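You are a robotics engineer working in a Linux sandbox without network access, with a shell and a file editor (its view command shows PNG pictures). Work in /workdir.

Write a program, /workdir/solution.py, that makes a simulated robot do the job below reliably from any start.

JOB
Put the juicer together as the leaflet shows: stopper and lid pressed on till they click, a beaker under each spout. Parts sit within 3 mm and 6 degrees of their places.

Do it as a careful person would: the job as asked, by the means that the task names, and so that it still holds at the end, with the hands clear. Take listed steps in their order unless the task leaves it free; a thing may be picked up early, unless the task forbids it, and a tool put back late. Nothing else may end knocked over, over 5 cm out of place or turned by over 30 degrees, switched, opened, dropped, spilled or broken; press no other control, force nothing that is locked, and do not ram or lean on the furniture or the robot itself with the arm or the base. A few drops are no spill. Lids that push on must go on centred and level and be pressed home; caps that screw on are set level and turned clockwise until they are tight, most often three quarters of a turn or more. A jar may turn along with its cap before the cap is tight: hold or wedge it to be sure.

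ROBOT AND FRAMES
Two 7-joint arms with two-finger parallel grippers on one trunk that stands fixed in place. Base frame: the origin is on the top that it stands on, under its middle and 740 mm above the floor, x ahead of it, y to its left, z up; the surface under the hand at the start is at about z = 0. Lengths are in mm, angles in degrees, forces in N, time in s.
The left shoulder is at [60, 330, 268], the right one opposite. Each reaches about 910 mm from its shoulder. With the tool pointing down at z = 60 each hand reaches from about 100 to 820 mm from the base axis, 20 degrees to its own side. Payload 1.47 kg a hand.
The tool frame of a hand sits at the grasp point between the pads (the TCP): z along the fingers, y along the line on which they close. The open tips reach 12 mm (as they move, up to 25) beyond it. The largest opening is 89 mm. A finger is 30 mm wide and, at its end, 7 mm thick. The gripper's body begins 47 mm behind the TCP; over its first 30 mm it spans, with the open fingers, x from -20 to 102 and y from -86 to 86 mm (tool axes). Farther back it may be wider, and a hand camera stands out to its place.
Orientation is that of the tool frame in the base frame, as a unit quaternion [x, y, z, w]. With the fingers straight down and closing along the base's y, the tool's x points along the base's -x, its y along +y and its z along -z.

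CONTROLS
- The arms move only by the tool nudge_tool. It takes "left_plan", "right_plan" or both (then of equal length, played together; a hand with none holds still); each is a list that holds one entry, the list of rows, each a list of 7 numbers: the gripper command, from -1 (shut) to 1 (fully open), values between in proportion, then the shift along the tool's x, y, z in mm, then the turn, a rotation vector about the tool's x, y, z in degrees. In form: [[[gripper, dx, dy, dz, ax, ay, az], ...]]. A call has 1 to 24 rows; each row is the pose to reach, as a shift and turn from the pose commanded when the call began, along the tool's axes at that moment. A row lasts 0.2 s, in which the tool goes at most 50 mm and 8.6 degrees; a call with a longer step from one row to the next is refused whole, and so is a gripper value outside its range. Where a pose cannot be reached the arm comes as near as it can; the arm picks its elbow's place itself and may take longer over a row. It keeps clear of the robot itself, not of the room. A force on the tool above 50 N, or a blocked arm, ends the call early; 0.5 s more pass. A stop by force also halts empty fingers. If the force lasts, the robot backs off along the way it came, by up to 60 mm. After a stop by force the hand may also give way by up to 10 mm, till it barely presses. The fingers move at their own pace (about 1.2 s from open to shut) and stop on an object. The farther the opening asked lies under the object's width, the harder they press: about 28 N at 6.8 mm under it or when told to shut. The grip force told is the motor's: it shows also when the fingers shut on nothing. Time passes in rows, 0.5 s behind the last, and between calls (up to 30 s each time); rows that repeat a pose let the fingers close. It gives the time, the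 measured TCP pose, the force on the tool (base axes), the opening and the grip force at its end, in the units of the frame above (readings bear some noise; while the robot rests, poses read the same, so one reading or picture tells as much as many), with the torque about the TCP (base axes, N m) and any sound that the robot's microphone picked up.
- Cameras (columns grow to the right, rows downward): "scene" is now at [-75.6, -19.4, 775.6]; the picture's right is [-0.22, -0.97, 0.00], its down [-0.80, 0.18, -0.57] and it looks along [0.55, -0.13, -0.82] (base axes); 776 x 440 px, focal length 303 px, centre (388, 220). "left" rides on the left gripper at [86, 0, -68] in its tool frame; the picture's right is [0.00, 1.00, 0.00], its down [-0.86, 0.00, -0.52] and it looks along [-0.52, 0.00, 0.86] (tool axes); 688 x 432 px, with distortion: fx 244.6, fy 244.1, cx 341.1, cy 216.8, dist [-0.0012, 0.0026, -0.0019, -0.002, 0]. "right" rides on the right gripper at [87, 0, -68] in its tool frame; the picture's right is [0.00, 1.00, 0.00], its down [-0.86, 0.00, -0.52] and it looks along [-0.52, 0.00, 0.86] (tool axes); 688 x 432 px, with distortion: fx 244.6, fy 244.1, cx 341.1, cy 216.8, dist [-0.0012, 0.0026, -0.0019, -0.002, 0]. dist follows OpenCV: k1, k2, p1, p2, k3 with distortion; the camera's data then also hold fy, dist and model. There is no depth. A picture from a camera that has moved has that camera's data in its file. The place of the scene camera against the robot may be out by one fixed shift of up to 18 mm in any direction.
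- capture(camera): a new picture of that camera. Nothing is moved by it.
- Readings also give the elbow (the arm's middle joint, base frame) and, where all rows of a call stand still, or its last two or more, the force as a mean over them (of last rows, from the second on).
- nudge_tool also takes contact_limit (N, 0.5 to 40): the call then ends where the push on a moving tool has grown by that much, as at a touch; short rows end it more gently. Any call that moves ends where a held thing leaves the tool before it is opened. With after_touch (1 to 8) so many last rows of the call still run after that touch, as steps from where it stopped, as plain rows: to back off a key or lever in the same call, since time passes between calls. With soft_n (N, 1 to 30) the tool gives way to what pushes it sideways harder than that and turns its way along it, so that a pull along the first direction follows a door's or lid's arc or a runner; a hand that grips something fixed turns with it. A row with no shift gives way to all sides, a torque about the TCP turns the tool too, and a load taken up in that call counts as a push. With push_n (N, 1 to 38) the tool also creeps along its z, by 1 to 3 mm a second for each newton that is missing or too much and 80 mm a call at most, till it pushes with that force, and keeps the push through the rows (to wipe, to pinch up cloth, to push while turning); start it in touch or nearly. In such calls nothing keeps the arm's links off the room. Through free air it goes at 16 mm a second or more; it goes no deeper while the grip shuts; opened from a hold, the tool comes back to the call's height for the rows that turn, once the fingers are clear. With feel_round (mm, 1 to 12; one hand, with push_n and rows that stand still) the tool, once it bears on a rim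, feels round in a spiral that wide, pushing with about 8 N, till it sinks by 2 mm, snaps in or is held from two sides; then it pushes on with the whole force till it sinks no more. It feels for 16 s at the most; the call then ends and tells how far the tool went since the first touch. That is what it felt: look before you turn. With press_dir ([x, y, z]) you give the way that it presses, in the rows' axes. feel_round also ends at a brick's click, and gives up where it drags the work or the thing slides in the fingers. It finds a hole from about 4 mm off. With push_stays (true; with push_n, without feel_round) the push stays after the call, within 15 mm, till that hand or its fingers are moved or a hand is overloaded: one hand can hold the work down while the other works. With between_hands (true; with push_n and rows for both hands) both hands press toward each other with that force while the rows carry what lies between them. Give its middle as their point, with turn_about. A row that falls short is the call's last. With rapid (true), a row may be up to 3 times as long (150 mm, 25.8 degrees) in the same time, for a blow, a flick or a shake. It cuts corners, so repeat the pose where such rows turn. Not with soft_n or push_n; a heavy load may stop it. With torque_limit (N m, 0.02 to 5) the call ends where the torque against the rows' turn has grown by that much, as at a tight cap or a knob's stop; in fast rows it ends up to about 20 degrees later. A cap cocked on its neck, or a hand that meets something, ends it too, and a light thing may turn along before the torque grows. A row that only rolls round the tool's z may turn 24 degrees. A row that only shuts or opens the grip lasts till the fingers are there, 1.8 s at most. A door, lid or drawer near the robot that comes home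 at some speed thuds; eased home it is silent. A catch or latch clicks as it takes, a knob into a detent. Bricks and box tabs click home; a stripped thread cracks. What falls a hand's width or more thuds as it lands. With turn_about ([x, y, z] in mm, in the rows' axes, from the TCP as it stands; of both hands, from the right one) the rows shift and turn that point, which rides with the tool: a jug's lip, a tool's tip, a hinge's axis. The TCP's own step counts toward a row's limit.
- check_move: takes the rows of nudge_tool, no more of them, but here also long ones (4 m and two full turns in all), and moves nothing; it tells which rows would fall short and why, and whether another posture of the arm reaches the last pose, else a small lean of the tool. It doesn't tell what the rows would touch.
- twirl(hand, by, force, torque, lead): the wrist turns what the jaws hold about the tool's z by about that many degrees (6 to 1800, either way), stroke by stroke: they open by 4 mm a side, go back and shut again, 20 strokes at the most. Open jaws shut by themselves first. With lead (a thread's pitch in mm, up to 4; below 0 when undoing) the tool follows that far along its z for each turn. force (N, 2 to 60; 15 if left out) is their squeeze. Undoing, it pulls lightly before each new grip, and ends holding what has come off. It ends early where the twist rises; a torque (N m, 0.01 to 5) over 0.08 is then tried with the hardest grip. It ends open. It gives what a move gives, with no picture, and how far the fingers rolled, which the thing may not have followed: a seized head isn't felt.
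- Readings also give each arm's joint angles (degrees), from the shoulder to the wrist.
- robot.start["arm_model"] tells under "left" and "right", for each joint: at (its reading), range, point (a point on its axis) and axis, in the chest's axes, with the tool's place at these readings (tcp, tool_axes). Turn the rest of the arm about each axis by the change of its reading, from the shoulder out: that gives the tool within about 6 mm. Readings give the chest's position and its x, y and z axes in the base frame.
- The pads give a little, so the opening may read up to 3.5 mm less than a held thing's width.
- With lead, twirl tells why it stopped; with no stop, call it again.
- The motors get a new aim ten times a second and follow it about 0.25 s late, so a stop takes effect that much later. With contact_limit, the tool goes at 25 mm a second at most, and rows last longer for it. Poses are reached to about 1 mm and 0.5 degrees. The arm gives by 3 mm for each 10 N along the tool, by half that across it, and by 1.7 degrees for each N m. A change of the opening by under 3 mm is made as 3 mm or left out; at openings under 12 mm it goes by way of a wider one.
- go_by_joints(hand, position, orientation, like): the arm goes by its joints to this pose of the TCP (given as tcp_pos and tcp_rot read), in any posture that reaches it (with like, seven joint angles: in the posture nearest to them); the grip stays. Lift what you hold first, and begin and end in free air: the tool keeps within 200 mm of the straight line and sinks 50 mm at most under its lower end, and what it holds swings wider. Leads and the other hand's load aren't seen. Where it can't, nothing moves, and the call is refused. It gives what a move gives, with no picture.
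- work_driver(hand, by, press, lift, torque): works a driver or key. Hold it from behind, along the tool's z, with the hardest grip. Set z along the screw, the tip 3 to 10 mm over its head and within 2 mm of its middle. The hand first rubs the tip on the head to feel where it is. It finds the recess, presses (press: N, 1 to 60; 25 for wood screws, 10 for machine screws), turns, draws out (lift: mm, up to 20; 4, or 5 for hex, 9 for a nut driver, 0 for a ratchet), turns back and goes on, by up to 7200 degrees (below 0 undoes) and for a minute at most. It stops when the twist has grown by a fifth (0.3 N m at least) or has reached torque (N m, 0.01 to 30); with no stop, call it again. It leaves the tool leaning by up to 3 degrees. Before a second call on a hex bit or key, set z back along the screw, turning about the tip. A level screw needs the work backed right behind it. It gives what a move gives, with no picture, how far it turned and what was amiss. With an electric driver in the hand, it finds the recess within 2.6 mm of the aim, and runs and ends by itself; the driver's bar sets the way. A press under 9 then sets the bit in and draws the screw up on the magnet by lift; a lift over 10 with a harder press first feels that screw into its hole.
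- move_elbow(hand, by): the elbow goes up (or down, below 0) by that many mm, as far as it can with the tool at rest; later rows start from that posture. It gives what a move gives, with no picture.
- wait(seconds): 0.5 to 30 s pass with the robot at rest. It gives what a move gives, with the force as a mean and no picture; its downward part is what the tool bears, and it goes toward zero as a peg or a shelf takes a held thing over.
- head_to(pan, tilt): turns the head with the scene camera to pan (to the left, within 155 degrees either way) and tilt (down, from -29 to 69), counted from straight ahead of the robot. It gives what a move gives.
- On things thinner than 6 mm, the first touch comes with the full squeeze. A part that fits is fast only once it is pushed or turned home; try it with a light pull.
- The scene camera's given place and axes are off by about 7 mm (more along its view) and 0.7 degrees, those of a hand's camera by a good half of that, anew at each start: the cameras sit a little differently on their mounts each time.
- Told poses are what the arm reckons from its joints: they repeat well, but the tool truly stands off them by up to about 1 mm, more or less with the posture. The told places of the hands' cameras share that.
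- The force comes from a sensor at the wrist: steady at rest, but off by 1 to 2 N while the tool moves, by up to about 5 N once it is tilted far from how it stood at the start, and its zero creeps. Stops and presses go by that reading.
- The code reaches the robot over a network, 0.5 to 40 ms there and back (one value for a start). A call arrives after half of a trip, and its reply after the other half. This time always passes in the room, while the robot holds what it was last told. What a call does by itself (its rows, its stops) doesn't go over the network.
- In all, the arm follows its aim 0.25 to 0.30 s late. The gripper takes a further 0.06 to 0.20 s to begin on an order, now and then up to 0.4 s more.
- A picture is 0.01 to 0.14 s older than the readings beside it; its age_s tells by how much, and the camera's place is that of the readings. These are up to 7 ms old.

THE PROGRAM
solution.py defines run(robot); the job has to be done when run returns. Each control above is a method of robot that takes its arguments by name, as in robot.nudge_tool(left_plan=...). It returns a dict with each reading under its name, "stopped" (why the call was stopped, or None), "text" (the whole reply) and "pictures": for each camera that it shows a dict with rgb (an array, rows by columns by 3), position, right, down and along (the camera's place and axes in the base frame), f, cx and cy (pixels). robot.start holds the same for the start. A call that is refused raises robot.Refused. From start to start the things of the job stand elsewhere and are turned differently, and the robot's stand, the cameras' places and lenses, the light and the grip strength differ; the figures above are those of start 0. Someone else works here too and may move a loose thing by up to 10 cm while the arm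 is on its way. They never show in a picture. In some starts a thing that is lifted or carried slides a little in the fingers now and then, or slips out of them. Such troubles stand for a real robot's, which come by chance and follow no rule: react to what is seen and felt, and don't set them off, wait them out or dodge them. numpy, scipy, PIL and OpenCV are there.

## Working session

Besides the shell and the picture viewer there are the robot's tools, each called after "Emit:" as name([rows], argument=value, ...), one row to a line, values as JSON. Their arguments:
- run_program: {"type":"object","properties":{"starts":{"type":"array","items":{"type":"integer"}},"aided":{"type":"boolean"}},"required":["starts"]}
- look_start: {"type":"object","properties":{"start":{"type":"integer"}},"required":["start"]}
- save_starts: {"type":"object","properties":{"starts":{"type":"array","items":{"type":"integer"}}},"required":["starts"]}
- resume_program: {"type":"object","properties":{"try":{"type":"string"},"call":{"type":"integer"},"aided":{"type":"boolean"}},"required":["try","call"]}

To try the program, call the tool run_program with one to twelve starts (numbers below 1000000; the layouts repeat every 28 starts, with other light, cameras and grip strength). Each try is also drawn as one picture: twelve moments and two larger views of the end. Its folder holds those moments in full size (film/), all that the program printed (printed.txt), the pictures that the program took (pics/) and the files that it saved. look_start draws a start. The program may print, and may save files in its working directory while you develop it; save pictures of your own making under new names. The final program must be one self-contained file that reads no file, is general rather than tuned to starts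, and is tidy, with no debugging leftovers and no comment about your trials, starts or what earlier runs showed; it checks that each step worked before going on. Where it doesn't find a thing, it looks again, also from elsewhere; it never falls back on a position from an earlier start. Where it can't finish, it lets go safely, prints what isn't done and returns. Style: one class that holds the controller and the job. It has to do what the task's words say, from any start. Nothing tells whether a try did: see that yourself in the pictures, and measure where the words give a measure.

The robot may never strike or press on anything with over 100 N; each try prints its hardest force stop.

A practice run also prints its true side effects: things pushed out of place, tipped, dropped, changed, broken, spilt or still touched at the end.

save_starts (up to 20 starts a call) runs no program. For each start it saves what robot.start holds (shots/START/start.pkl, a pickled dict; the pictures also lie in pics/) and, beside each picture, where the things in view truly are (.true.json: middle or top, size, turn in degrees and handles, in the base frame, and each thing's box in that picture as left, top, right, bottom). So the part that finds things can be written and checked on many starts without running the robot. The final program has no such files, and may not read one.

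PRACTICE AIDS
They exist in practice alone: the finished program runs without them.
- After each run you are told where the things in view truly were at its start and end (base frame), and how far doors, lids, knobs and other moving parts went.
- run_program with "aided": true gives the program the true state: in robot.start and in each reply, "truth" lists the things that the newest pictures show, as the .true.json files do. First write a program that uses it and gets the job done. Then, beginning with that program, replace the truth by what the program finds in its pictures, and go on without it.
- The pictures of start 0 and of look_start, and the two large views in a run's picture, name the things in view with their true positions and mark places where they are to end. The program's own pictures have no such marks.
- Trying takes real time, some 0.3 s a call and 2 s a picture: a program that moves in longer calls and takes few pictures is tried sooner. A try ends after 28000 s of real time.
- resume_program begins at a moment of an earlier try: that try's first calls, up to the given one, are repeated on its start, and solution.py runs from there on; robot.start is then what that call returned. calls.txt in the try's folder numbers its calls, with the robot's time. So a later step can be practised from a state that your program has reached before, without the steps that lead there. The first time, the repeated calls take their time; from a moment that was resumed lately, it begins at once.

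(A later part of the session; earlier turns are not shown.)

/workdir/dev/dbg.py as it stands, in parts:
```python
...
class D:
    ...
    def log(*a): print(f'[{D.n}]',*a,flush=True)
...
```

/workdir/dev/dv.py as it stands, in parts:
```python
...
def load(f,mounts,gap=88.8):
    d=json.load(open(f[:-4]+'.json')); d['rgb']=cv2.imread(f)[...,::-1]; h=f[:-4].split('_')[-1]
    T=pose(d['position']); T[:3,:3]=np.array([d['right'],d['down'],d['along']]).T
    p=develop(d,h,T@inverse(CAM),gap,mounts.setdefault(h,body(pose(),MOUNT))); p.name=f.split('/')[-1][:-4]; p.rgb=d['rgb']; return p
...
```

```bash
cd /workdir; cat dev/dbg.py dev/dv.py dev/build.py dev/t6.py dev/t8.py dev/truth.py dev/mont.py; ls runs
```

```text
import os, time, pickle, sys
os.environ['OMP_NUM_THREADS']='1'
cv2.setNumThreads(1)
np.set_printoptions(precision=1,suppress=True,linewidth=200)
class D:
    n=0; t0=time.time(); pics=[]; land=[]; k=0; fails=0; job=None; truth={}
    def log(*a): print(f'[{D.n}]',*a,flush=True)
    def call(j,c,a):
        D.n+=1; r=j.reading
        if r.get('stopped') and 'as much as was asked' not in r['stopped']: D.log('STOPPED',c,r['stopped'])
        if r.get('heard'): D.log('heard',r['heard'])
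    def landed(j,h,q=None):
        e=twist(j.tool(h)@inverse(j.aim[h])); e[:3]=j.tool(h)[:3,3]-j.aim[h][:3,3]; D.land.append((D.n,h,q is not None,e,j.joints(h),j.reading[h+'_contact_force']))
        if norm(e[:3])>2.5 and abs(j.lift_force(h))<6 or (q is not None and abs(q-j.joints(h)).max()>8): D.log('LANDED',h,e,j.joints(h),q)
    def look(j,p):
        D.n+=1; p.n=D.n; p.gap=j.gap(p.hand)
        D.pics.append(dict(n=D.n,hand=p.hand,tool=p.tool,gap=p.gap,mount=p.mount.pose.copy(),things=[(t.kind,t.pose.copy()) for t in j.things()],held=j.held and (j.held.part.kind,j.held.place.copy(),j.held.pinch),table=j.table.get(p.hand)))
    def note(p,kind,frame,tag,fit,others):
        D.pics[-1].setdefault('fits',[]).append((kind,frame.copy(),tag,fit))
    def tracked(j,p,t,before,fit,w,others):
        D.log('track',t.kind+'+'*bool(t.riders),p.hand[0],f'fit {fit:.2f} w {w:.0f}',twist(inverse(before)@t.pose)); D.note(p,t.kind,t.pose,'track',fit,others)
    def held(j,p,exp,steady,f1,f2):
        h=j.held; r=lambda T:twist(inverse(exp@h.pinch)@T@h.pinch)
        D.log('held',h.part.kind,f'gap {p.gap} steady {f1:.2f}',r(steady),f'slid {f2:.2f}',r(h.part.pose),'SLID' if f2>=f1+0.04 else ''); D.note(p,h.part.kind,h.part.pose if f2>=f1+0.04 else steady,'held',max(f1,f2),None)
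    def surveyed(j,c):
        D.log('survey wall',j.wall,{h:twist(m.pose) for h,m in j.mounts.items()})
        for t in j.things(): print('    ',t.kind,t.pose[:2,3],round(float(yaw_of(t.pose)),1),round(getattr(t,'fit',0),2),'next',[round(x.fit,2) for x in c if x.kind==t.kind and not any(x is y for y in j.things())])
        pickle.dump((j.heights,j.wall,[(t.kind,t.pose) for t in j.things()],j.arms),open('map.pkl','wb'))
    def trouble(j,t):
        D.fails+=1; D.save()
        if D.fails>MAXFAIL: raise SystemError('too many troubles')
    def save(): pickle.dump((D.pics,D.land),open('log.pkl','wb'))
    def stage(j,s):
        D.log('== done',s,'clock',j.reading['clock'],'real',round(time.time()-D.t0),'cpu',round(time.process_time())); D.save()
        if s==STOPAFTER: raise SystemError('stop')
MAXFAIL=4; STOPAFTER=None
_run=run
def run(robot):
    try: _run(robot)
    except SystemError as e: print('ABORT',e)
    finally: D.save()
import sys,json,glob,os,time,pickle
sys.path.insert(0,'/workdir/dev')
for _f in sorted(glob.glob('/workdir/src/[a-e]_*.py')): exec(compile(open(_f).read(),_f,'exec'),globals())
from mont import mont
import truth as TR
np.set_printoptions(precision=2,suppress=True,linewidth=160)
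NAMES={'juicer base':'base','juicer bowl':'bowl','wiper cage':'cage','strainer':'strainer','auger':'auger','pusher':'pusher','beaker':'beaker','spout stopper':'stopper','juicer lid':'lid'}
OFF={'base':(0,5.4),'bowl':(1,8),'lid':(0,5.5)}
def true_things(L):
    out=[]
    for t in (TR.things(L) if isinstance(L,int) else L):
        k=NAMES.get(t['name'])
        if k: out.append(body(upright(t['centre'][0],t['centre'][1],t['foot_top_z'][0],t['yaw'])@upright(*(-np.array(OFF.get(k,(0,0))))),STANDING,k))
    return out
CAM=np.eye(4); CAM[:3,:3]=Rotation.from_matrix(np.array([[0,1,0],[-0.857,0,-0.515],[-0.515,0,0.857]]).T).as_matrix(); CAM[:3,3]=[86.5,0,-68]; CAM=CAM@pose([0.04,-0.25,0.67],[-0.15,0,0])
def load(f,mounts,gap=88.8):
    d=json.load(open(f[:-4]+'.json')); d['rgb']=cv2.imread(f)[...,::-1]; h=f[:-4].split('_')[-1]
    T=pose(d['position']); T[:3,:3]=np.array([d['right'],d['down'],d['along']]).T
    p=develop(d,h,T@inverse(CAM),gap,mounts.setdefault(h,body(pose(),MOUNT))); p.name=f.split('/')[-1][:-4]; p.rgb=d['rgb']; return p
def colourise(ps):
    for h in {p.hand for p in ps}:
        t=table_colour([p for p in ps if p.hand==h])
        for p in ps:
            if p.hand==h: p.colours=colour_maps(p.image,t); p.table=t
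def overlay(p,ts,others=(),size=450,pad=10,full=False,draw=True,gamma=0.7):
    uv=np.vstack([trace(p,t.pose,*edges_in_sight(p,t,list(ts)+list(others)))[0] for t in ts])
    if full or len(uv)<3: lo=np.zeros(2,int); hi=np.array(p.image.shape[1::-1])
    else: lo=np.maximum(uv.min(0)-pad,0).astype(int); hi=np.minimum(uv.max(0)+pad,p.image.shape[1::-1]).astype(int)
    k=size/max(hi-lo)
    im=cv2.resize(p.rgb[lo[1]:hi[1],lo[0]:hi[0],::-1],None,fx=k,fy=k,interpolation=cv2.INTER_CUBIC)
    im=((im/255.)**gamma*255).astype(np.uint8)
    if draw:
        for q in uv: cv2.circle(im,tuple((((q-lo+0.5)*k-0.5)*16).astype(int)),14,(255,255,0),-1,cv2.LINE_AA,4)
    cv2.putText(im,p.name,(2,12),0,0.45,(0,255,255),1)
    return im
def runpic(run,n):
    """picture n of a debug run with its logged state"""
    P,L=pickle.load(open(f'/workdir/runs/{run}/log.pkl','rb')); i=[p['n'] for p in P].index(n); e=P[i]; f=sorted(glob.glob(f'/workdir/runs/{run}/pics/*.png'),key=lambda f:int(f.split('/')[-1].split('_')[0]))[3+i]
    M={e['hand']:body(e['mount'],MOUNT)}; p=load(f,M,e['gap']); p.tool=e['tool']; p.e=e
    if e['table'] is not None: p.colours=colour_maps(p.image,e['table'])
    p.things=[body(f,STANDING,k) for k,f in e['things']]; p.name=run[4:]+f' [{n}]'
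    return p
import sys,glob,re
s=''.join(open(f).read() for f in sorted(glob.glob('/workdir/src/[a-e]_*.py')))
if 'final' in sys.argv: s=''.join(l for l in s.splitlines(True) if not l.rstrip().endswith('#D'))
else: s+='\n'+open('/workdir/dev/dbg.py').read()+'\n'+'\n'.join(sys.argv[1:])+'\n'
s=re.sub(r'\n{4,}','\n\n\n',s)
open('/workdir/solution.py','w').write(s); compile(s,'solution.py','exec'); print(len(s.splitlines()),'lines')
from dv import *
for s in map(int,sys.argv[1:]):
    M={}; ps=[load(f,M) for f in sorted(glob.glob(f'/workdir/runs/009_start{s}/pics/*.png'))[3:]]; colourise(ps); t0=time.time()
    for h in M: set_true([p for p in ps if p.hand==h])
    print(s,{h:twist(M[h].pose) for h in M},ps[0].table,ps[-1].table)
    T=true_things(s%28); F=[]
    for k in MARKS:
        C=[size_up(ps,k,x,y,[]) for x,y in spot(ps,k,(-60,740,-1150,800),5 if k=='beaker' else 3)]
        o=[]
        for c in C:
            t=min([t for t in T if t.kind==k],key=lambda t:norm(t.pose[:2,3]-c.pose[:2,3])); d=norm(t.pose[:2,3]-c.pose[:2,3])
            o.append(f"{c.fit:.2f}"+(f"*({d:.0f},{wrap(yaw_of(c.pose)-yaw_of(t.pose),PERIOD.get(k,1)):.0f})" if d<15 else f"@{c.pose[:2,3]}"))
        print('  ',k,*o)
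        F+=sorted(C,key=lambda c:-c.fit)[:2 if k=='beaker' else 1]
    t1=time.time(); settle(F,F,True)
    print('  ',{h:twist(M[h].pose) for h in M},round(t1-t0),round(time.time()-t1,1))
    print('   ',' '.join(f"{c.kind[:4]}({d[0]:.1f},{d[1]:.1f},{wrap(yaw_of(c.pose)-yaw_of(t.pose),PERIOD.get(c.kind,.01)):.1f})" for c in F for t in [min([t for t in T if t.kind==c.kind],key=lambda t:norm(t.pose[:2,3]-c.pose[:2,3]))] for d in [c.pose[:2,3]-t.pose[:2,3]]))
    pickle.dump((ps,F,M),open(f'/tmp/sv{s}.pkl','wb'))
from dv import *
class D:
    log=staticmethod(print)
import dv; dv.D=D
class R: pass
for s in map(int,sys.argv[1:]):
    ps,F,M=pickle.load(open(f'/tmp/sv{s}.pkl','rb')); r=R(); r.start=TR.start(s%28); j=JuicerJob(r)
    F=[body(t.pose,STANDING,t.kind) for t in F]
    j.base=F[0]; j.loose=F[1:]
    for p in ps: carve(j.heights,p)
    j.wall=np.mgrid[GROUND[0]][(j.heights==0).sum(1)>=10].max()+5; j.room=clutter_room(j.heights,j.things()+j.fixtures)
    print('=====',s,j.base.pose[:2,3],yaw_of(j.base.pose))
    for kind,sup,off,rise in STEPS:
        t0=time.time(); g=Record(support=next(t for t in [j.base]+j.placed if t.kind==sup),offset=off,rise=rise,final=True); part=j.next_part(kind,g)
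        try: h,i,gg=j.plan(part,g); print('     ->',h,GRIPS[kind].leans[i[0]],gg.final,round(time.time()-t0,1))
        except RuntimeError as e: print('   XXX',e,part.pose[:2,3])
        part.pose=j.seat(g); j.loose=[o for o in j.loose if o is not part]; j.placed.append(part)
import json,pickle,glob,numpy as np
def things(s):
    out=[]
    for c in ['scene','right','left']:
        for t in json.load(open(f'/workdir/shots/{s}/pics/000_{c}.true.json'))['things']:
            if not any(o['name']==t['name'] and np.allclose(o['centre'],t['centre'],atol=2) for o in out): out.append(t)
    return out
def start(s): return pickle.load(open(f'/workdir/shots/{s}/start.pkl','rb'))
import cv2,glob,sys,numpy as np
def mont(fs,out='/workdir/pics/a.png',cols=2,crop=None,k=1,gamma=0.8):
    ims=[]
    for f in fs:
        im=cv2.imread(f) if isinstance(f,str) else f
        if crop: im=im[crop[1]:crop[3],crop[0]:crop[2]]
        im=((im/255.)**gamma*255).astype(np.uint8)
        if k!=1: im=cv2.resize(im,None,fx=k,fy=k,interpolation=cv2.INTER_CUBIC if k>1 else cv2.INTER_AREA)
        if isinstance(f,str): cv2.putText(im,f.split('/')[-1][:-4],(4,14),0,0.5,(0,255,255),1)
        ims.append(im)
    H=max(i.shape[0] for i in ims);W=max(i.shape[1] for i in ims)
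    ims=[np.pad(i,((0,H-i.shape[0]),(0,W-i.shape[1]),(0,0))) for i in ims]
    while len(ims)%cols: ims.append(ims[0]*0)
    cv2.imwrite(out,np.vstack([np.hstack(ims[i:i+cols]) for i in range(0,len(ims),cols)]))
002_start1
004_start0
005_start0
006_start0
007_start0
008_start0
009_start31
009_start35
009_start36
009_start41
009_start47
009_start55
010_start0
010_start41
010_start47
011_start47
```

View /workdir/start0/pics/000_scene.png

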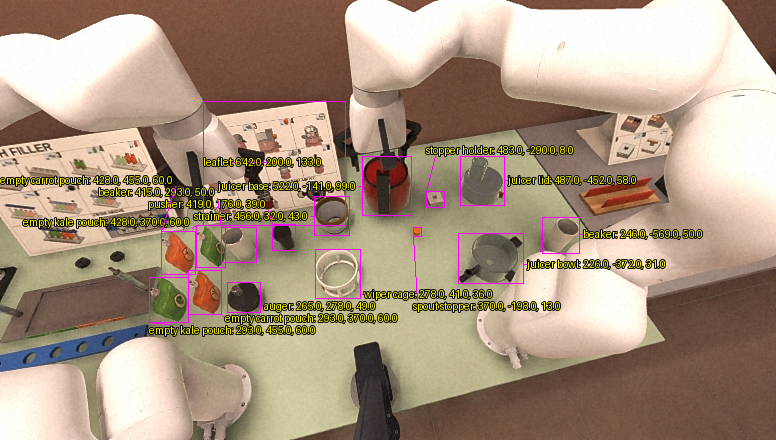

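```bash
cd /workdir; cat dev/t12.py; grep -v '^\[.*\] route' runs/010_start0/printed.txt | cut -c1-200 | sed -n 1,110p
```

```text
from dv import *
import dv
class R: pass
def clear(j,hand,tools,shell,things):
    arm=j.arms[hand]; q,m=solve(arm,tools); ok=strain(arm,q,m)<UNFIT
    P=carry(tools,shell); S=link_spheres(arm,q); n=len(tools)
    dh=lambda th:distances(P.reshape(-1,3),th).reshape(len(th),n,-1).min(2).min(0)
    da=lambda th:(distances(S[:,5:].reshape(-1,3),th).reshape(len(th),n,-1)-LINK_RADII[5:]).min(2).min(0)
    own,oth=(1,2) if hand=='right' else (2,1); f=j.fixtures
    b=lambda th:np.minimum(dh(th),da(th))
    slf=np.minimum((norm(P[:,:,None]-S[:,None,:5])-LINK_RADII[:5]).min((1,2)),(norm(S[:,10:,None]-S[:,None,:5])-LINK_RADII[:5]-LINK_RADII[10:,None]).min((1,2)))
    wall=WALL-np.maximum(P[...,0].max(1),(S[...,0]+LINK_RADII).max(1)); tab=np.minimum(P[...,2].min(1),(S[:,5:,2]-LINK_RADII[5:]).min(1))
    M=np.c_[dh(things),da(things)-6,b([f[0]])-4,b([f[own]])-16,b([f[oth]])-45,slf-10,wall-4,tab]
    return np.where(ok,M.min(1),-99),M

import dv
ps,F,M=pickle.load(open('/tmp/sv55.pkl','rb')); H=np.full(np.mgrid[GROUND].shape[1:], float(CLUTTER_TOP))
for p in ps: carve(H,p)
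WALL=np.mgrid[GROUND[0]][(H==0).sum(1)>=10].max()+5; print('wall',WALL)
for L,sg in ((3,-1),(4,1),(5,1),(7,1),(8,-1),(14,1),(23,1),(24,-1),(27,-1)):
    r=R(); r.start=TR.start(L); j=JuicerJob(r); j.base=[t for t in true_things(L) if t.kind=='base'][0]
    for kind,sup,off,rise in STEPS[:7]:
        j.placed.append(body([t for t in [j.base]+j.placed if t.kind==sup][0].pose@pose(off),KNOWN,kind))
    F=j.base.pose@pose((sg*112.7,0,0)); print(L,F[:2,3].round())
    for gap,hgt in ((20,55),(20,70)):
        le,he=np.meshgrid(np.arange(-70,71,10),np.arange(0,360,7.5),indexing='ij'); le,he=le.ravel(),he.ravel()
        ahead=np.sqrt(27.3**2-(gap/2)**2)
        sgn=np.where(le<=0,1,-1)   # direction of push in heading frame
        tools=F@upright(yaw=he)@upright(-sgn*ahead,0,hgt)@tool_pose((0,0,0),0,le)@upright(sgn*14,0,-tip_reach(gap))
        shell=hand_points(gap)
        own=distances(carry(tools,shell).reshape(-1,3),[body(F,KNOWN,'beaker')]).reshape(len(tools),-1).min(1)
        res=[clear(j,h,tools,shell,j.things()) for h in HANDS]; c=np.array([np.where(own>-3,x[0],-99) for x in res]); h,i=np.unravel_index(c.argmax(),c.shape)
        print('   push',gap,hgt,f'{c.max():.0f} n{(c>4).sum()} {list(HANDS)[h][0]} lean {le[i]} head {wrap(he[i]+yaw_of(F)):.0f}',res[h][1][i].round(),own[i].round(1))
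    dv.HEADINGS=np.arange(0,360,7.5)
    g=Record(at=(0,0,91),depth=12,radii=(0,),width=56,leave=63,leans=tuple(range(-70,71,10))); GRIPS['beaker']=g; T=grasps('beaker')[0]
    T=np.concatenate([T@upright(x) for x in (-8,0,8)],1); tools=F@T.reshape(-1,4,4); shell=hand_points(g.leave,tip_reach(g.width))
    own=distances(carry(tools,shell).reshape(-1,3),[body(F,KNOWN,'beaker')]).reshape(len(tools),-1).min(1)
    res=[clear(j,h,tools,shell,j.things()) for h in HANDS]; c=np.array([np.where(own>1,x[0],-99) for x in res]); h,i=np.unravel_index(c.argmax(),c.shape); u=np.unravel_index(i,T.shape[:3])
    print('   shallow',f'{c.max():.0f} n{(c>2).sum()} {list(HANDS)[h][0]} lean {g.leans[u[0]]} off {u[1]} head {wrap(dv.HEADINGS[u[2]]+yaw_of(F)):.0f}',res[h][1][i].round())
[29] survey wall 745 {'right': array([-1.3,  0.1,  5.1, -0.2, -0.5,  0.2]), 'left': array([ 1.7,  2. , -3.5,  0.4,  0.2, -0.1])}
     base [ 526.8 -141. ] 73.2 0.8 next []
     strainer [455.7  33.9] -3.7 0.87 next []
     stopper [ 369.4 -197. ] 0.0 0.85 next [np.float64(0.19), np.float64(0.36), np.float64(0.3)]
     beaker [ 245.3 -568.7] -1.9 0.83 next [np.float64(0.32), np.float64(0.36), np.float64(0.32), np.float64(0.29)]
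     pusher [418.4 176.9] -4.8 0.75 next [np.float64(0.24), np.float64(0.11), np.float64(0.15)]
     beaker [415.1 294.1] -0.6 0.74 next [np.float64(0.32), np.float64(0.36), np.float64(0.32), np.float64(0.29)]
     auger [264.5 279.3] 1.1 0.73 next [np.float64(0.26), np.float64(0.21), np.float64(0.23)]
     cage [277.5  42.8] 115.0 0.72 next [np.float64(0.07), np.float64(0.04), np.float64(0.09)]
     bowl [ 234.2 -370.8] 111.3 0.69 next [np.float64(0.23), np.float64(0.2), np.float64(0.12)]
     lid [ 490.8 -447.6] 138.5 0.68 next [np.float64(0.21), np.float64(0.21)]
[29] == done survey clock 46.6 real 99 cpu 30
[29] plan bowl (np.float64(1.5925959932286893), 'right', (np.int64(1), np.int64(0), np.int64(1))) [0.7 0. ] [0.1 0.1]
[34] track bowl r fit 0.72 w 1580 [-0.2  0.2 -0.   0.  -0.   0.4]
[37] track bowl r fit 0.67 w 1431 [-0.   0.1  0.   0.  -0.   0.3]
[43] held bowl gap 6.0 steady 0.64 [ 0.3  0.4  0.7 -1.  -0.2 -0.3] slid 0.63 [ 0.9  0.5  0.6 -1.  -0.1  0.3] 
[43] carry bowl 0.5 way 0 turn 0
[46] held bowl gap 5.6 steady 0.49 [-0.1  0.3  0.3 -0.3 -0.6 -0.4] slid 0.70 [-3.9  0.7 -1.2 -0.2 -2.  -4.3] SLID
[46] track base r fit 0.84 w 1237 [-0.9  0.1  0.   0.  -0.  -0. ]
[48] held bowl gap 5.6 steady 0.67 [ 0.5 -0.1 -0.1 -0.   0.  -0. ] slid 0.68 [ 3.5  0.  -0.1  0.  -0.   3. ] 
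[48] track base r fit 0.83 w 1219 [ 0.1 -0.1  0.   0.  -0.  -0. ]
[52] set bowl aside (0, 0) short 0.4 [-0.3, 0.8, 0.5] []
[56] track base r fit 0.80 w 1214 [ 0.4 -0.2  0.   0.   0.  -0. ]
[56] track bowl r fit 0.74 w 1546 [ 1.1 -0.1  0.3  0.1  0.  -0.1]
[56] sits bowl True [0.7 0.1 0.3] tilt 0.1 turn -0.1
[56] == done bowl clock 112.5 real 171 cpu 33
[56] plan stopper (np.float64(3.352004498243332), 'right', (np.int64(1), np.int64(0), np.int64(6))) [0. 0.] [2.8 4.5]
[60] track stopper r fit 0.93 w 152 [ 0.4 -0.9 -0.  -0.  -0.   0. ]
[63] track stopper r fit 0.91 w 186 [-0.   0.2 -0.   0.  -0.  -0. ]
[69] held stopper gap 20.8 steady 0.69 [ 0.3 -0.1  0.5 -0.  -0.2  0. ] slid 0.68 [ 1.1 -0.1  0.1 -0.1 -0.6  0. ] 
[69] carry stopper 3.1 way 0 turn 270
[73] held stopper gap 20.8 steady 0.47 [ 0.1 -0.  -0.1  0.   0.  -0. ] slid 0.52 [ 0.4 -0.  -0.3  0.1  0.8 -0. ] SLID
[73] track base+ r fit 0.77 w 1041 [-0.3 -0.4 -0.   0.  -0.   0.1]
[73] track bowl r fit 0.81 w 840 [-0.1 -0.1 -0.   0.  -0.   0.6]
[77] set stopper aside (0, 0) short 1.2 [0.5, 0.0, 1.2] []
[78]   press 185.7 1.9000000000000001 []
[79] LANDED right [-0.3  0.2  2.8  0.1 -0.3 -0. ] [ 20.9  12.3   4.4 112.4  15.1  45.7 121.7] None
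[79]   press 185.4 2.7 []
[80] LANDED right [-0.2  0.1  4.2  0.1 -0.3 -0. ] [ 20.8  12.3   4.4 112.4  15.1  45.7 121.6] None
[80]   press 185.2 4.6 []
[81]   press 185.0 7.3999999999999995 []
[82]   press 184.5 8.4 []
[83]   press 184.3 10.0 []
[84]   press 184.1 13.3 []
[85]   press 184.0 14.700000000000001 []
[86]   press 183.8 16.1 []
[87] heard snap
[87]   press 183.0 18.3 ['snap']
[91] track base+ r fit 0.85 w 863 [ 0.  -0.1 -0.   0.  -0.  -0. ]
[91] track stopper r fit 0.85 w 163 [ 0.4  0.1 -0.1  0.3 -0.1  0. ]
[91] sits stopper True [ 0.1 -0.2 -0.1] tilt 0.3 turn 0.1
[91] == done stopper clock 153.6 real 234 cpu 36
[91] plan cage (np.float64(4.674292087554932), 'right', (np.int64(0), np.int64(0), np.int64(0))) [0. 0.] [4.7 4.7]
[95] track cage r fit 0.78 w 2022 [-0.5  0.7  0.   0.  -0.  -0.4]
[98] track cage r fit 0.71 w 2167 [-0.3 -0.2  0.   0.  -0.  -0.4]
[104] held cage gap 6.4 steady 0.79 [-0.3 -0.6  0.2 -0.  -0.1 -0.6] slid 0.79 [-0.4 -0.6  0.2 -0.  -0.1 -0.7] 
[104] carry cage 4.7 way 0 turn 0
[107] held cage gap 6.4 steady 0.78 [ 0.   0.3 -0.  -0.3 -0.1 -0.2] slid 0.79 [ 0.1  0.3 -0.  -0.3 -0.1 -0.1] 
[107] track base+ r fit 0.74 w 2182 [ 0.5  0.3 -0.  -0.   0.   0.2]
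[107] track bowl r fit 0.72 w 1221 [ 0.  -0.2 -0.  -0.   0.  -0. ]
[111] set cage aside (0, 0) short 0.6 [0.1, -0.3, 0.8] []
[115] track base+ r fit 0.80 w 1991 [-0.1 -0.1  0.   0.   0.  -0.1]
[115] track cage r fit 0.80 w 1840 [ 0.2  0.5  0.9  0.  -0.1  1. ]
[115] sits cage True [0.3 0.6 0.9] tilt 0.1 turn 1.1
[115] == done cage clock 187.1 real 288 cpu 40
[115] plan strainer (np.float64(5.385605335235596), 'right', (np.int64(0), np.int64(0), np.int64(0))) [  0.  105.5] [5.4 5.4]
[119] track strainer r fit 0.47 w 1057 [ 0.3 -0.5  0.  -0.   0.   1.9]
[122] track strainer r fit 0.49 w 1086 [0.5 0.  0.  0.  0.  8.1]
[128] held strainer gap 6.0 steady 0.87 [ 0.1  0.5  0.6  0.   0.1 -0.1] slid 0.87 [-0.3  0.5  0.7  0.   0.1 -0.5] 
[128] carry strainer 6.5 way 0 turn 225
[132] held strainer gap 6.0 steady 0.87 [-0.4  0.  -0.3 -0.3  0.   0.4] slid 0.87 [-0.5  0.  -0.2 -0.3  0.   0.2] 
[132] track base+ r fit 0.81 w 2908 [ 0.1  0.  -0.   0.   0.  -0.1]
[132] track bowl r fit 0.79 w 805 [ 0.1  0.5 -0.  -0.   0.  -0.2]
[136] set strainer aside (0, 0) short -0.1 [0.3, 0.3, 0.1] []
[140] track base+ r fit 0.83 w 2572 [-0.1 -0.1 -0.  -0.   0.  -0.1]
[140] track strainer r fit 0.91 w 1068 [-0.1 -0.6  0.1 -0.   0.1 -0. ]
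[140] sits strainer True [-0.3  0.6  0.1] tilt 0.1 turn 0.1
[140] == done strainer clock 222.6 real 348 cpu 43
[140] plan auger (np.float64(0.05364444223264542), 'right', (np.int64(0), np.int64(0), np.int64(8))) [0.  2.7] [0. 0.]
[144] track auger r fit 0.85 w 374 [  0.3  -0.8   0.    0.    0.  -10.1]
[147] track auger r fit 0.67 w 476 [-0.4  0.5 -0.   0.   0.  -9.9]
[153] held auger gap 18.0 steady 0.72 [-1.1 -0.   0.7  0.1  0.4 -0. ] slid 0.78 [-3.5  0.2  2.6 -0.1  0.2  0.3] SLID
[153] carry auger 0.0 way 0 turn 0
[157] held auger gap 18.0 steady 0.77 [-0.2  0.1 -1.  -0.2 -0.1 -0. ] slid 0.76 [-0.1  0.1 -1.9 -0.5 -0.4  0.1] 
[157] track base+ r fit 0.82 w 2955 [ 0.   0.2 -0.   0.  -0.   0.2]
[161] set auger aside (0, 0) short 3.5 [1.1, 0.2, -1.8] []
[163] held auger gap 18.0 steady 0.69 [ 0.2  0.2 -0.7 -0.1  0.4 -0. ] slid 0.76 [-0.4  0.3 -0.3 -0.1  0.7 -0. ] SLID
[163] track base+ r fit 0.81 w 2960 [-0.1 -0.3 -0.   0.  -0.  -0.1]
[167] set auger aside (0, 0) short 3.3 [1.4, -0.1, -1.9] []
[169] held auger gap 18.0 steady 0.74 [ 0.2 -0.   0.1 -0.2  0.8  0. ] slid 0.76 [ 0.7  0.  -0.1 -0.2  1.3  0.2] 
[169] track base+ r fit 0.79 w 2981 [-0.3  0.4 -0.   0.   0.  -0. ]
[173] set auger aside (1.5, 0) short 3.2 [0.7, 0.3, -1.7] []
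[175] held auger gap 18.0 steady 0.75 [-0.1  0.1  0.3 -0.   0.6  0. ] slid 0.77 [0.  0.1 0.5 0.  0.9 0.3] 
[175] track base+ r fit 0.80 w 3011 [ 0.3 -0.4  0.   0.  -0.   0. ]
[179] set auger aside (-1.5, 0) short 4.3 [1.0, -0.4, -1.8] []
[181] held auger gap 18.0 steady 0.64 [ 0.8 -0.3 -0.  -0.   0.1 -0. ] slid 0.75 [ 2.6 -0.3 -1.1  0.   4.   0. ] SLID
[181] track base+ r fit 0.78 w 3037 [ 0.   0.1  0.   0.  -0.   0. ]
[183] held auger gap 18.0 steady 0.73 [ 0.1 -0.1 -0.4  0.1  0.1 -0. ] slid 0.72 [ 0.2 -0.1 -0.4  0.2  0.2  0.1] 
[183] track base+ r fit 0.79 w 3249 [-0.1  0.  -0.   0.   0.  -0. ]
[187] set auger aside (0, 1.5) short 1.9 [0.4, -0.3, -2.0] []
[191] track base+ r fit 0.83 w 3531 [ 0.1  0.2  0.   0.   0.  -0.1]
[191] track auger r fit 0.63 w 329 [-0.3 -0.2  0.4 -0.5  0.1 -0. ]
[191] sits auger True [-0.4 -0.3  0.4] tilt 0.5 turn 0.1
[191] == done auger clock 299.4 real 493 cpu 47
[191] plan lid (np.float64(0.0), 'right', (np.int64(0), np.int64(0), np.int64(0))) [  0.  200.5] [0. 0.]
[193] LANDED right [ 0.1  1.7 -0.6 -0.   0.   0. ] [  2.   -0.1 -13.9 122.2   0.   57.8  29.6] [-12.2  -0.1   0.  122.1   0.   57.9  29.4]
[194] track lid r fit 0.76 w 1020 [-0.3  0.1  0.  -0.  -0.   1.1]
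[197] track lid r fit 0.69 w 1026 [ 0.2  0.6  0.  -0.  -0.  -0.7]
[203] held lid gap 47.6 steady 0.65 [ 0.2 -0.1  0.7 -1.1  0.2  0.2] slid 0.75 [-2.8 -0.3  2.1 -1.5 -1.3  0.1] SLID
[203] carry lid 0.0 way 0 turn 0
```

```bash
cd /workdir; python3 - <<'E'
import pickle,numpy as np
np.set_printoptions(precision=1,suppress=True,linewidth=200)
P,L=pickle.load(open('runs/010_start0/log.pkl','rb'))
for l in L:
    if 74<=l[0]<=92 or 205<=l[0]<=235: print(l[0],l[2],l[3],l[5])
E
sed -n 76,92p runs/010_start0/calls.txt | cut -c1-220; grep -v '^\[.*\] route' runs/010_start0/printed.txt | cut -c1-200 | sed -n 111,175p
```

```text
74 False [ 0.6  0.3  0.9 -0.1  0.3 -0.1] [0.0, 0.2, 0.0]
75 False [ 0.6  0.3  0.7 -0.1  0.3 -0.1] [-0.1, 0.3, 0.0]
76 False [ 0.1 -0.   0.4 -0.1  0.3 -0.1] [0.0, 0.2, 0.0]
78 False [-0.2 -0.1  1.5  0.1 -0.2 -0. ] [0.2, 1.0, 3.1]
79 False [-0.3  0.2  2.8  0.1 -0.3 -0. ] [0.8, 0.6, 3.9]
80 False [-0.2  0.1  4.2  0.1 -0.3 -0. ] [-0.3, 0.6, 5.8]
81 False [-0.   0.2  5.6  0.1 -0.3 -0. ] [-1.8, 0.1, 8.6]
82 False [ 0.1  0.6  6.7  0.2 -0.5  0.1] [-1.0, 0.1, 9.6]
83 False [ 0.2  0.7  8.1  0.2 -0.5  0.1] [-1.7, -0.5, 11.2]
84 False [ 0.3  0.8  9.5  0.3 -0.5  0. ] [-3.5, -1.3, 14.5]
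85 False [ 0.4  0.9 11.   0.3 -0.5  0. ] [-4.3, -1.9, 15.9]
86 False [ 0.5  1.3 12.4  0.4 -0.6  0. ] [-4.9, -2.0, 17.3]
87 False [ 0.2  1.5 13.2  0.4 -0.6  0.1] [-5.7, -1.1, 19.5]
89 False [-0.7 -0.2  0.2  0.  -0.2 -0. ] [0.2, 0.0, 0.2]
90 False [-1.  -0.3  0.3  0.1 -0.3 -0. ] [-0.1, 0.1, 0.0]
205 True [ 0.2  0.1 -0.1 -0.1 -0.2 -0.2] [0.1, -0.5, -1.9]
206 True [ 0.3  0.1  0.1 -0.2 -0.2 -0.2] [-0.1, 0.0, -1.9]
208 False [ 0.4 -0.1 -0.3  0.1 -0.1  0.1] [0.1, 0.0, -1.9]
209 False [ 0.3 -0.1 -0.4  0.1 -0.1  0.1] [0.1, -0.1, -1.7]
210 False [ 0.4  0.2 -0.1  0.1 -0.1  0.1] [0.3, -0.2, -1.7]
213 False [-0.2  0.4 -0.5  0.1 -0.1  0.1] [0.2, -0.3, -0.2]
214 False [-0.6 -0.2 -0.2  0.3 -0.1  0.1] [0.3, -0.1, -0.4]
217 True [-0.1  0.2  0.2  0.   0.  -0. ] [0.2, 0.0, -0.2]
218 True [ 0.1  0.2  0.4  0.2 -0.1  0.1] [0.0, -0.1, 0.1]
219 True [-0.1 -0.4  0.1 -0.   0.1 -0. ] [0.2, 0.1, -0.4]
220 False [ 0.2 -0.2 -0.5 -0.   0.1 -0. ] [0.0, 0.1, -0.1]
222 False [ 0.  -0.   1.5 -0.1 -0.1 -0. ] [-0.4, -0.2, 3.2]
223 False [ 0.   0.1  3.  -0.2 -0.1 -0. ] [-1.2, -0.4, 4.9]
224 False [ 0.2  0.2  4.4 -0.4 -0.1 -0. ] [-2.1, -0.7, 7.9]
225 False [ 0.4  0.3  5.8 -0.4 -0.1 -0. ] [-2.7, -1.1, 9.4]
226 False [ 0.3 -1.7  8.1 -0.7  0.2 -0.2] [-4.7, -4.8, 13.4]
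227 False [ 0.3 -0.   8.8 -0.4 -0.1 -0.2] [-3.2, -2.4, 13.6]
228 False [ 0.2 -0.2  9.5 -0.7  0.2 -0.1] [-6.7, -2.2, 16.3]
229 False [-1.  -0.1 -0.1  0.1  0.  -0.1] [0.1, -0.1, -0.6]
232 True [ 0.3 -0.4 -0.2 -0.  -0.1 -0. ] [0.1, -0.1, -0.2]
233 True [-0.3 -0.1 -0.2 -0.1  0.  -0. ] [0.2, -0.2, -0.1]
234 True [ 0.2 -0.  -0.2 -0.2  0.  -0.1] [-0.2, -0.2, -0.3]
76 138.5 s nudge_tool
77 140.9 s nudge_tool
78 141.7 s nudge_tool
79 142.4 s nudge_tool
80 143.2 s nudge_tool
81 144.0 s nudge_tool
82 144.8 s nudge_tool
83 145.5 s nudge_tool
84 146.3 s nudge_tool
85 147.0 s nudge_tool
86 147.8 s nudge_tool
87 148.6 s nudge_tool
88 151.0 s nudge_tool
89 152.3 s nudge_tool
90 153.6 s nudge_tool
91 153.7 s capture
92 156.2 s nudge_tool
[204] LANDED right [ 0.5  0.1 -0.3 -0.  -0.1 -0. ] [  1.5  -2.8 -13.5 116.7  -0.7  66.   29.3] [-12.3  -2.7   0.  116.7   0.   66.2  28.7]
[207] held lid gap 47.6 steady 0.71 [ 0.4  0.  -0.   0.2 -0.2  0.3] slid 0.75 [ 1.8 -0.4 -0.9  0.7 -0.7  4.6] 
[207] track base+ r fit 0.80 w 802 [ 0.2  0.2 -0.   0.   0.   0.7]
[207] track bowl r fit 0.81 w 376 [-0.2 -0.3 -0.   0.  -0.  -0.1]
[211] set lid aside (0, 0) short 2.8 [0.1, -0.2, -1.4] []
[215] track base+ r fit 0.85 w 617 [ 0.5 -0.1  0.   0.   0.  -0.2]
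[215] track lid r fit 0.66 w 1037 [ 0.3 -0.6  0.3 -0.5 -0.9  1.1]
[215] sits lid True [-0.2 -0.5  0.3] tilt 1.0 turn 1.4
[221] press_on 0.29177529375391487 []
[222]   press 250.6 2.0 []
[223] LANDED right [ 0.   0.1  3.  -0.2 -0.1 -0. ] [ 17.2   5.1   4.9 107.4  -0.1  66.8  36.8] None
[223]   press 250.5 3.7 []
[224]   press 250.3 6.7 []
[225]   press 250.1 8.200000000000001 []
[226]   press 250.8 12.200000000000001 []
[227]   press 249.9 12.4 []
[228] heard snap
[228]   press 249.0 15.100000000000001 ['snap']
[230] track base+ r fit 0.79 w 711 [-0.6  0.3 -0.  -0.  -0.  -0.7]
[230] track lid r fit 0.73 w 1116 [-0.5  0.6 -1.   0.4  0.6 -0. ]
[230] sits lid True [-0.1 -0.2 -0.7] tilt 0.3 turn 2.0
[230] == done lid clock 351.5 real 563 cpu 51
[230] plan pusher (np.float64(1.1880414485931396), 'right', (np.int64(0), np.int64(0), np.int64(0))) [0. 0.] [0.9 0.9]
[235] track pusher r fit 0.74 w 323 [-0.1 -0.9  0.  -0.  -0.   0.2]
[238] track pusher r fit 0.66 w 369 [ 0.1 -0.  -0.  -0.  -0.  -0. ]
[244] held pusher gap 49.2 steady 0.58 [ 0.2  0.4 -0.2  0.3 -0.3 -0. ] slid 0.73 [ 0.1  0.2 -0.2  1.5 -0.9 -0. ] SLID
[244] carry pusher 1.4 way 0 turn 135
[246] STOPPED go_by_joints stopped (right hand): the held thing left the tool; the commanded pose is now the measured one
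[246] heard thud
[246] LANDED right [-116.1  265.1  -75.1   -1.2   -1.9  125.7] [  48.2   25.6    2.6   59.9   -1.2   94.5 -105.5] [ 19.3  16.1   0.   60.7   1.7 102.5 -10.5]
pusher: the right arm was stopped on its way: stopped (right hand): the held thing left the tool; the commanded pose is now the measured one
[248] LANDED right [-5.4  2.5 -2.   0.2  0.3  0.7] [  49.7   41.4    2.2   22.8   -1.3  115.8 -105.9] None
[257] recognise pusher [(np.float64(0.17), array([391.,  61.])), (np.float64(0.13), array([560.,  69.])), (np.float64(0.09), array([370.,  82.]))]
[289] survey wall 745 {'right': array([-1.4,  0.1,  5.1, -0.2, -0.5,  0.2]), 'left': array([ 1.7,  2. , -3.5,  0.4,  0.2, -0.1])}
     base [ 526.7 -141.2] 73.0 0.8 next []
     bowl [ 526.8 -140.8] 73.1 0.69 next []
     stopper [551.8 -57.2] -16.4 0.85 next []
     cage [ 526.6 -140.2] 74.6 0.72 next []
     strainer [ 525.9 -140.6] -61.6 0.87 next []
     auger [ 526.9 -141.7] 73.0 0.73 next []
     lid [ 527.  -140.9] 75.2 0.68 next []
     beaker [ 245.3 -568.8] 0.0 0.82 next [np.float64(0.2), np.float64(0.2), np.float64(0.32), np.float64(0.26)]
     beaker [414.8 294.8] 0.3 0.74 next [np.float64(0.2), np.float64(0.2), np.float64(0.32), np.float64(0.26)]
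[293] LANDED right [ 0.   0.  -0.3 -0.   0.   0.2] [ 23.4  -2.3   7.9  91.2   0.3  91.1 121.3] [ 31.6  -2.3   0.   91.2  -0.   91.1 121.6]
[324] survey wall 745 {'right': array([-1.4,  0.1,  5.1, -0.2, -0.5,  0.2]), 'left': array([ 1.7,  1.9, -3.4,  0.4,  0.2, -0.1])}
     base [ 526.7 -141.2] 73.0 0.8 next []
     bowl [ 526.8 -140.8] 73.1 0.69 next []
     stopper [551.8 -57.2] -16.4 0.85 next []
     cage [ 526.6 -140.2] 74.6 0.72 next []
     strainer [ 525.9 -140.6] -61.6 0.87 next []
     auger [ 526.9 -141.7] 73.0 0.73 next []
     lid [ 527.  -140.9] 75.2 0.68 next []
     beaker [ 245.4 -568.5] 0.2 0.8 next [np.float64(0.3), np.float64(0.21), np.float64(0.3), np.float64(0.32)]
     beaker [414.8 294.8] 0.5 0.73 next [np.float64(0.3), np.float64(0.21), np.float64(0.3), np.float64(0.32)]
[359] survey wall 745 {'right': array([-1.4,  0.1,  5.1, -0.2, -0.5,  0.2]), 'left': array([ 1.7,  1.9, -3.4,  0.4,  0.3, -0.1])}
     base [ 526.7 -141.2] 73.0 0.8 next []
     bowl [ 526.8 -140.8] 73.1 0.69 next []
     stopper [551.8 -57.2] -16.4 0.85 next []
     cage [ 526.6 -140.2] 74.6 0.72 next []
     strainer [ 525.9 -140.6] -61.6 0.87 next []
     auger [ 526.9 -141.7] 73.0 0.73 next []
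     lid [ 527.  -140.9] 75.2 0.68 next []
     beaker [ 245.3 -568.7] 0.1 0.8 next [np.float64(0.24), np.float64(0.36), np.float64(0.21), np.float64(0.34)]
     beaker [415.  294.7] 0.2 0.75 next [np.float64(0.24), np.float64(0.36), np.float64(0.21), np.float64(0.34)]
pusher: the pusher is not to be seen
```

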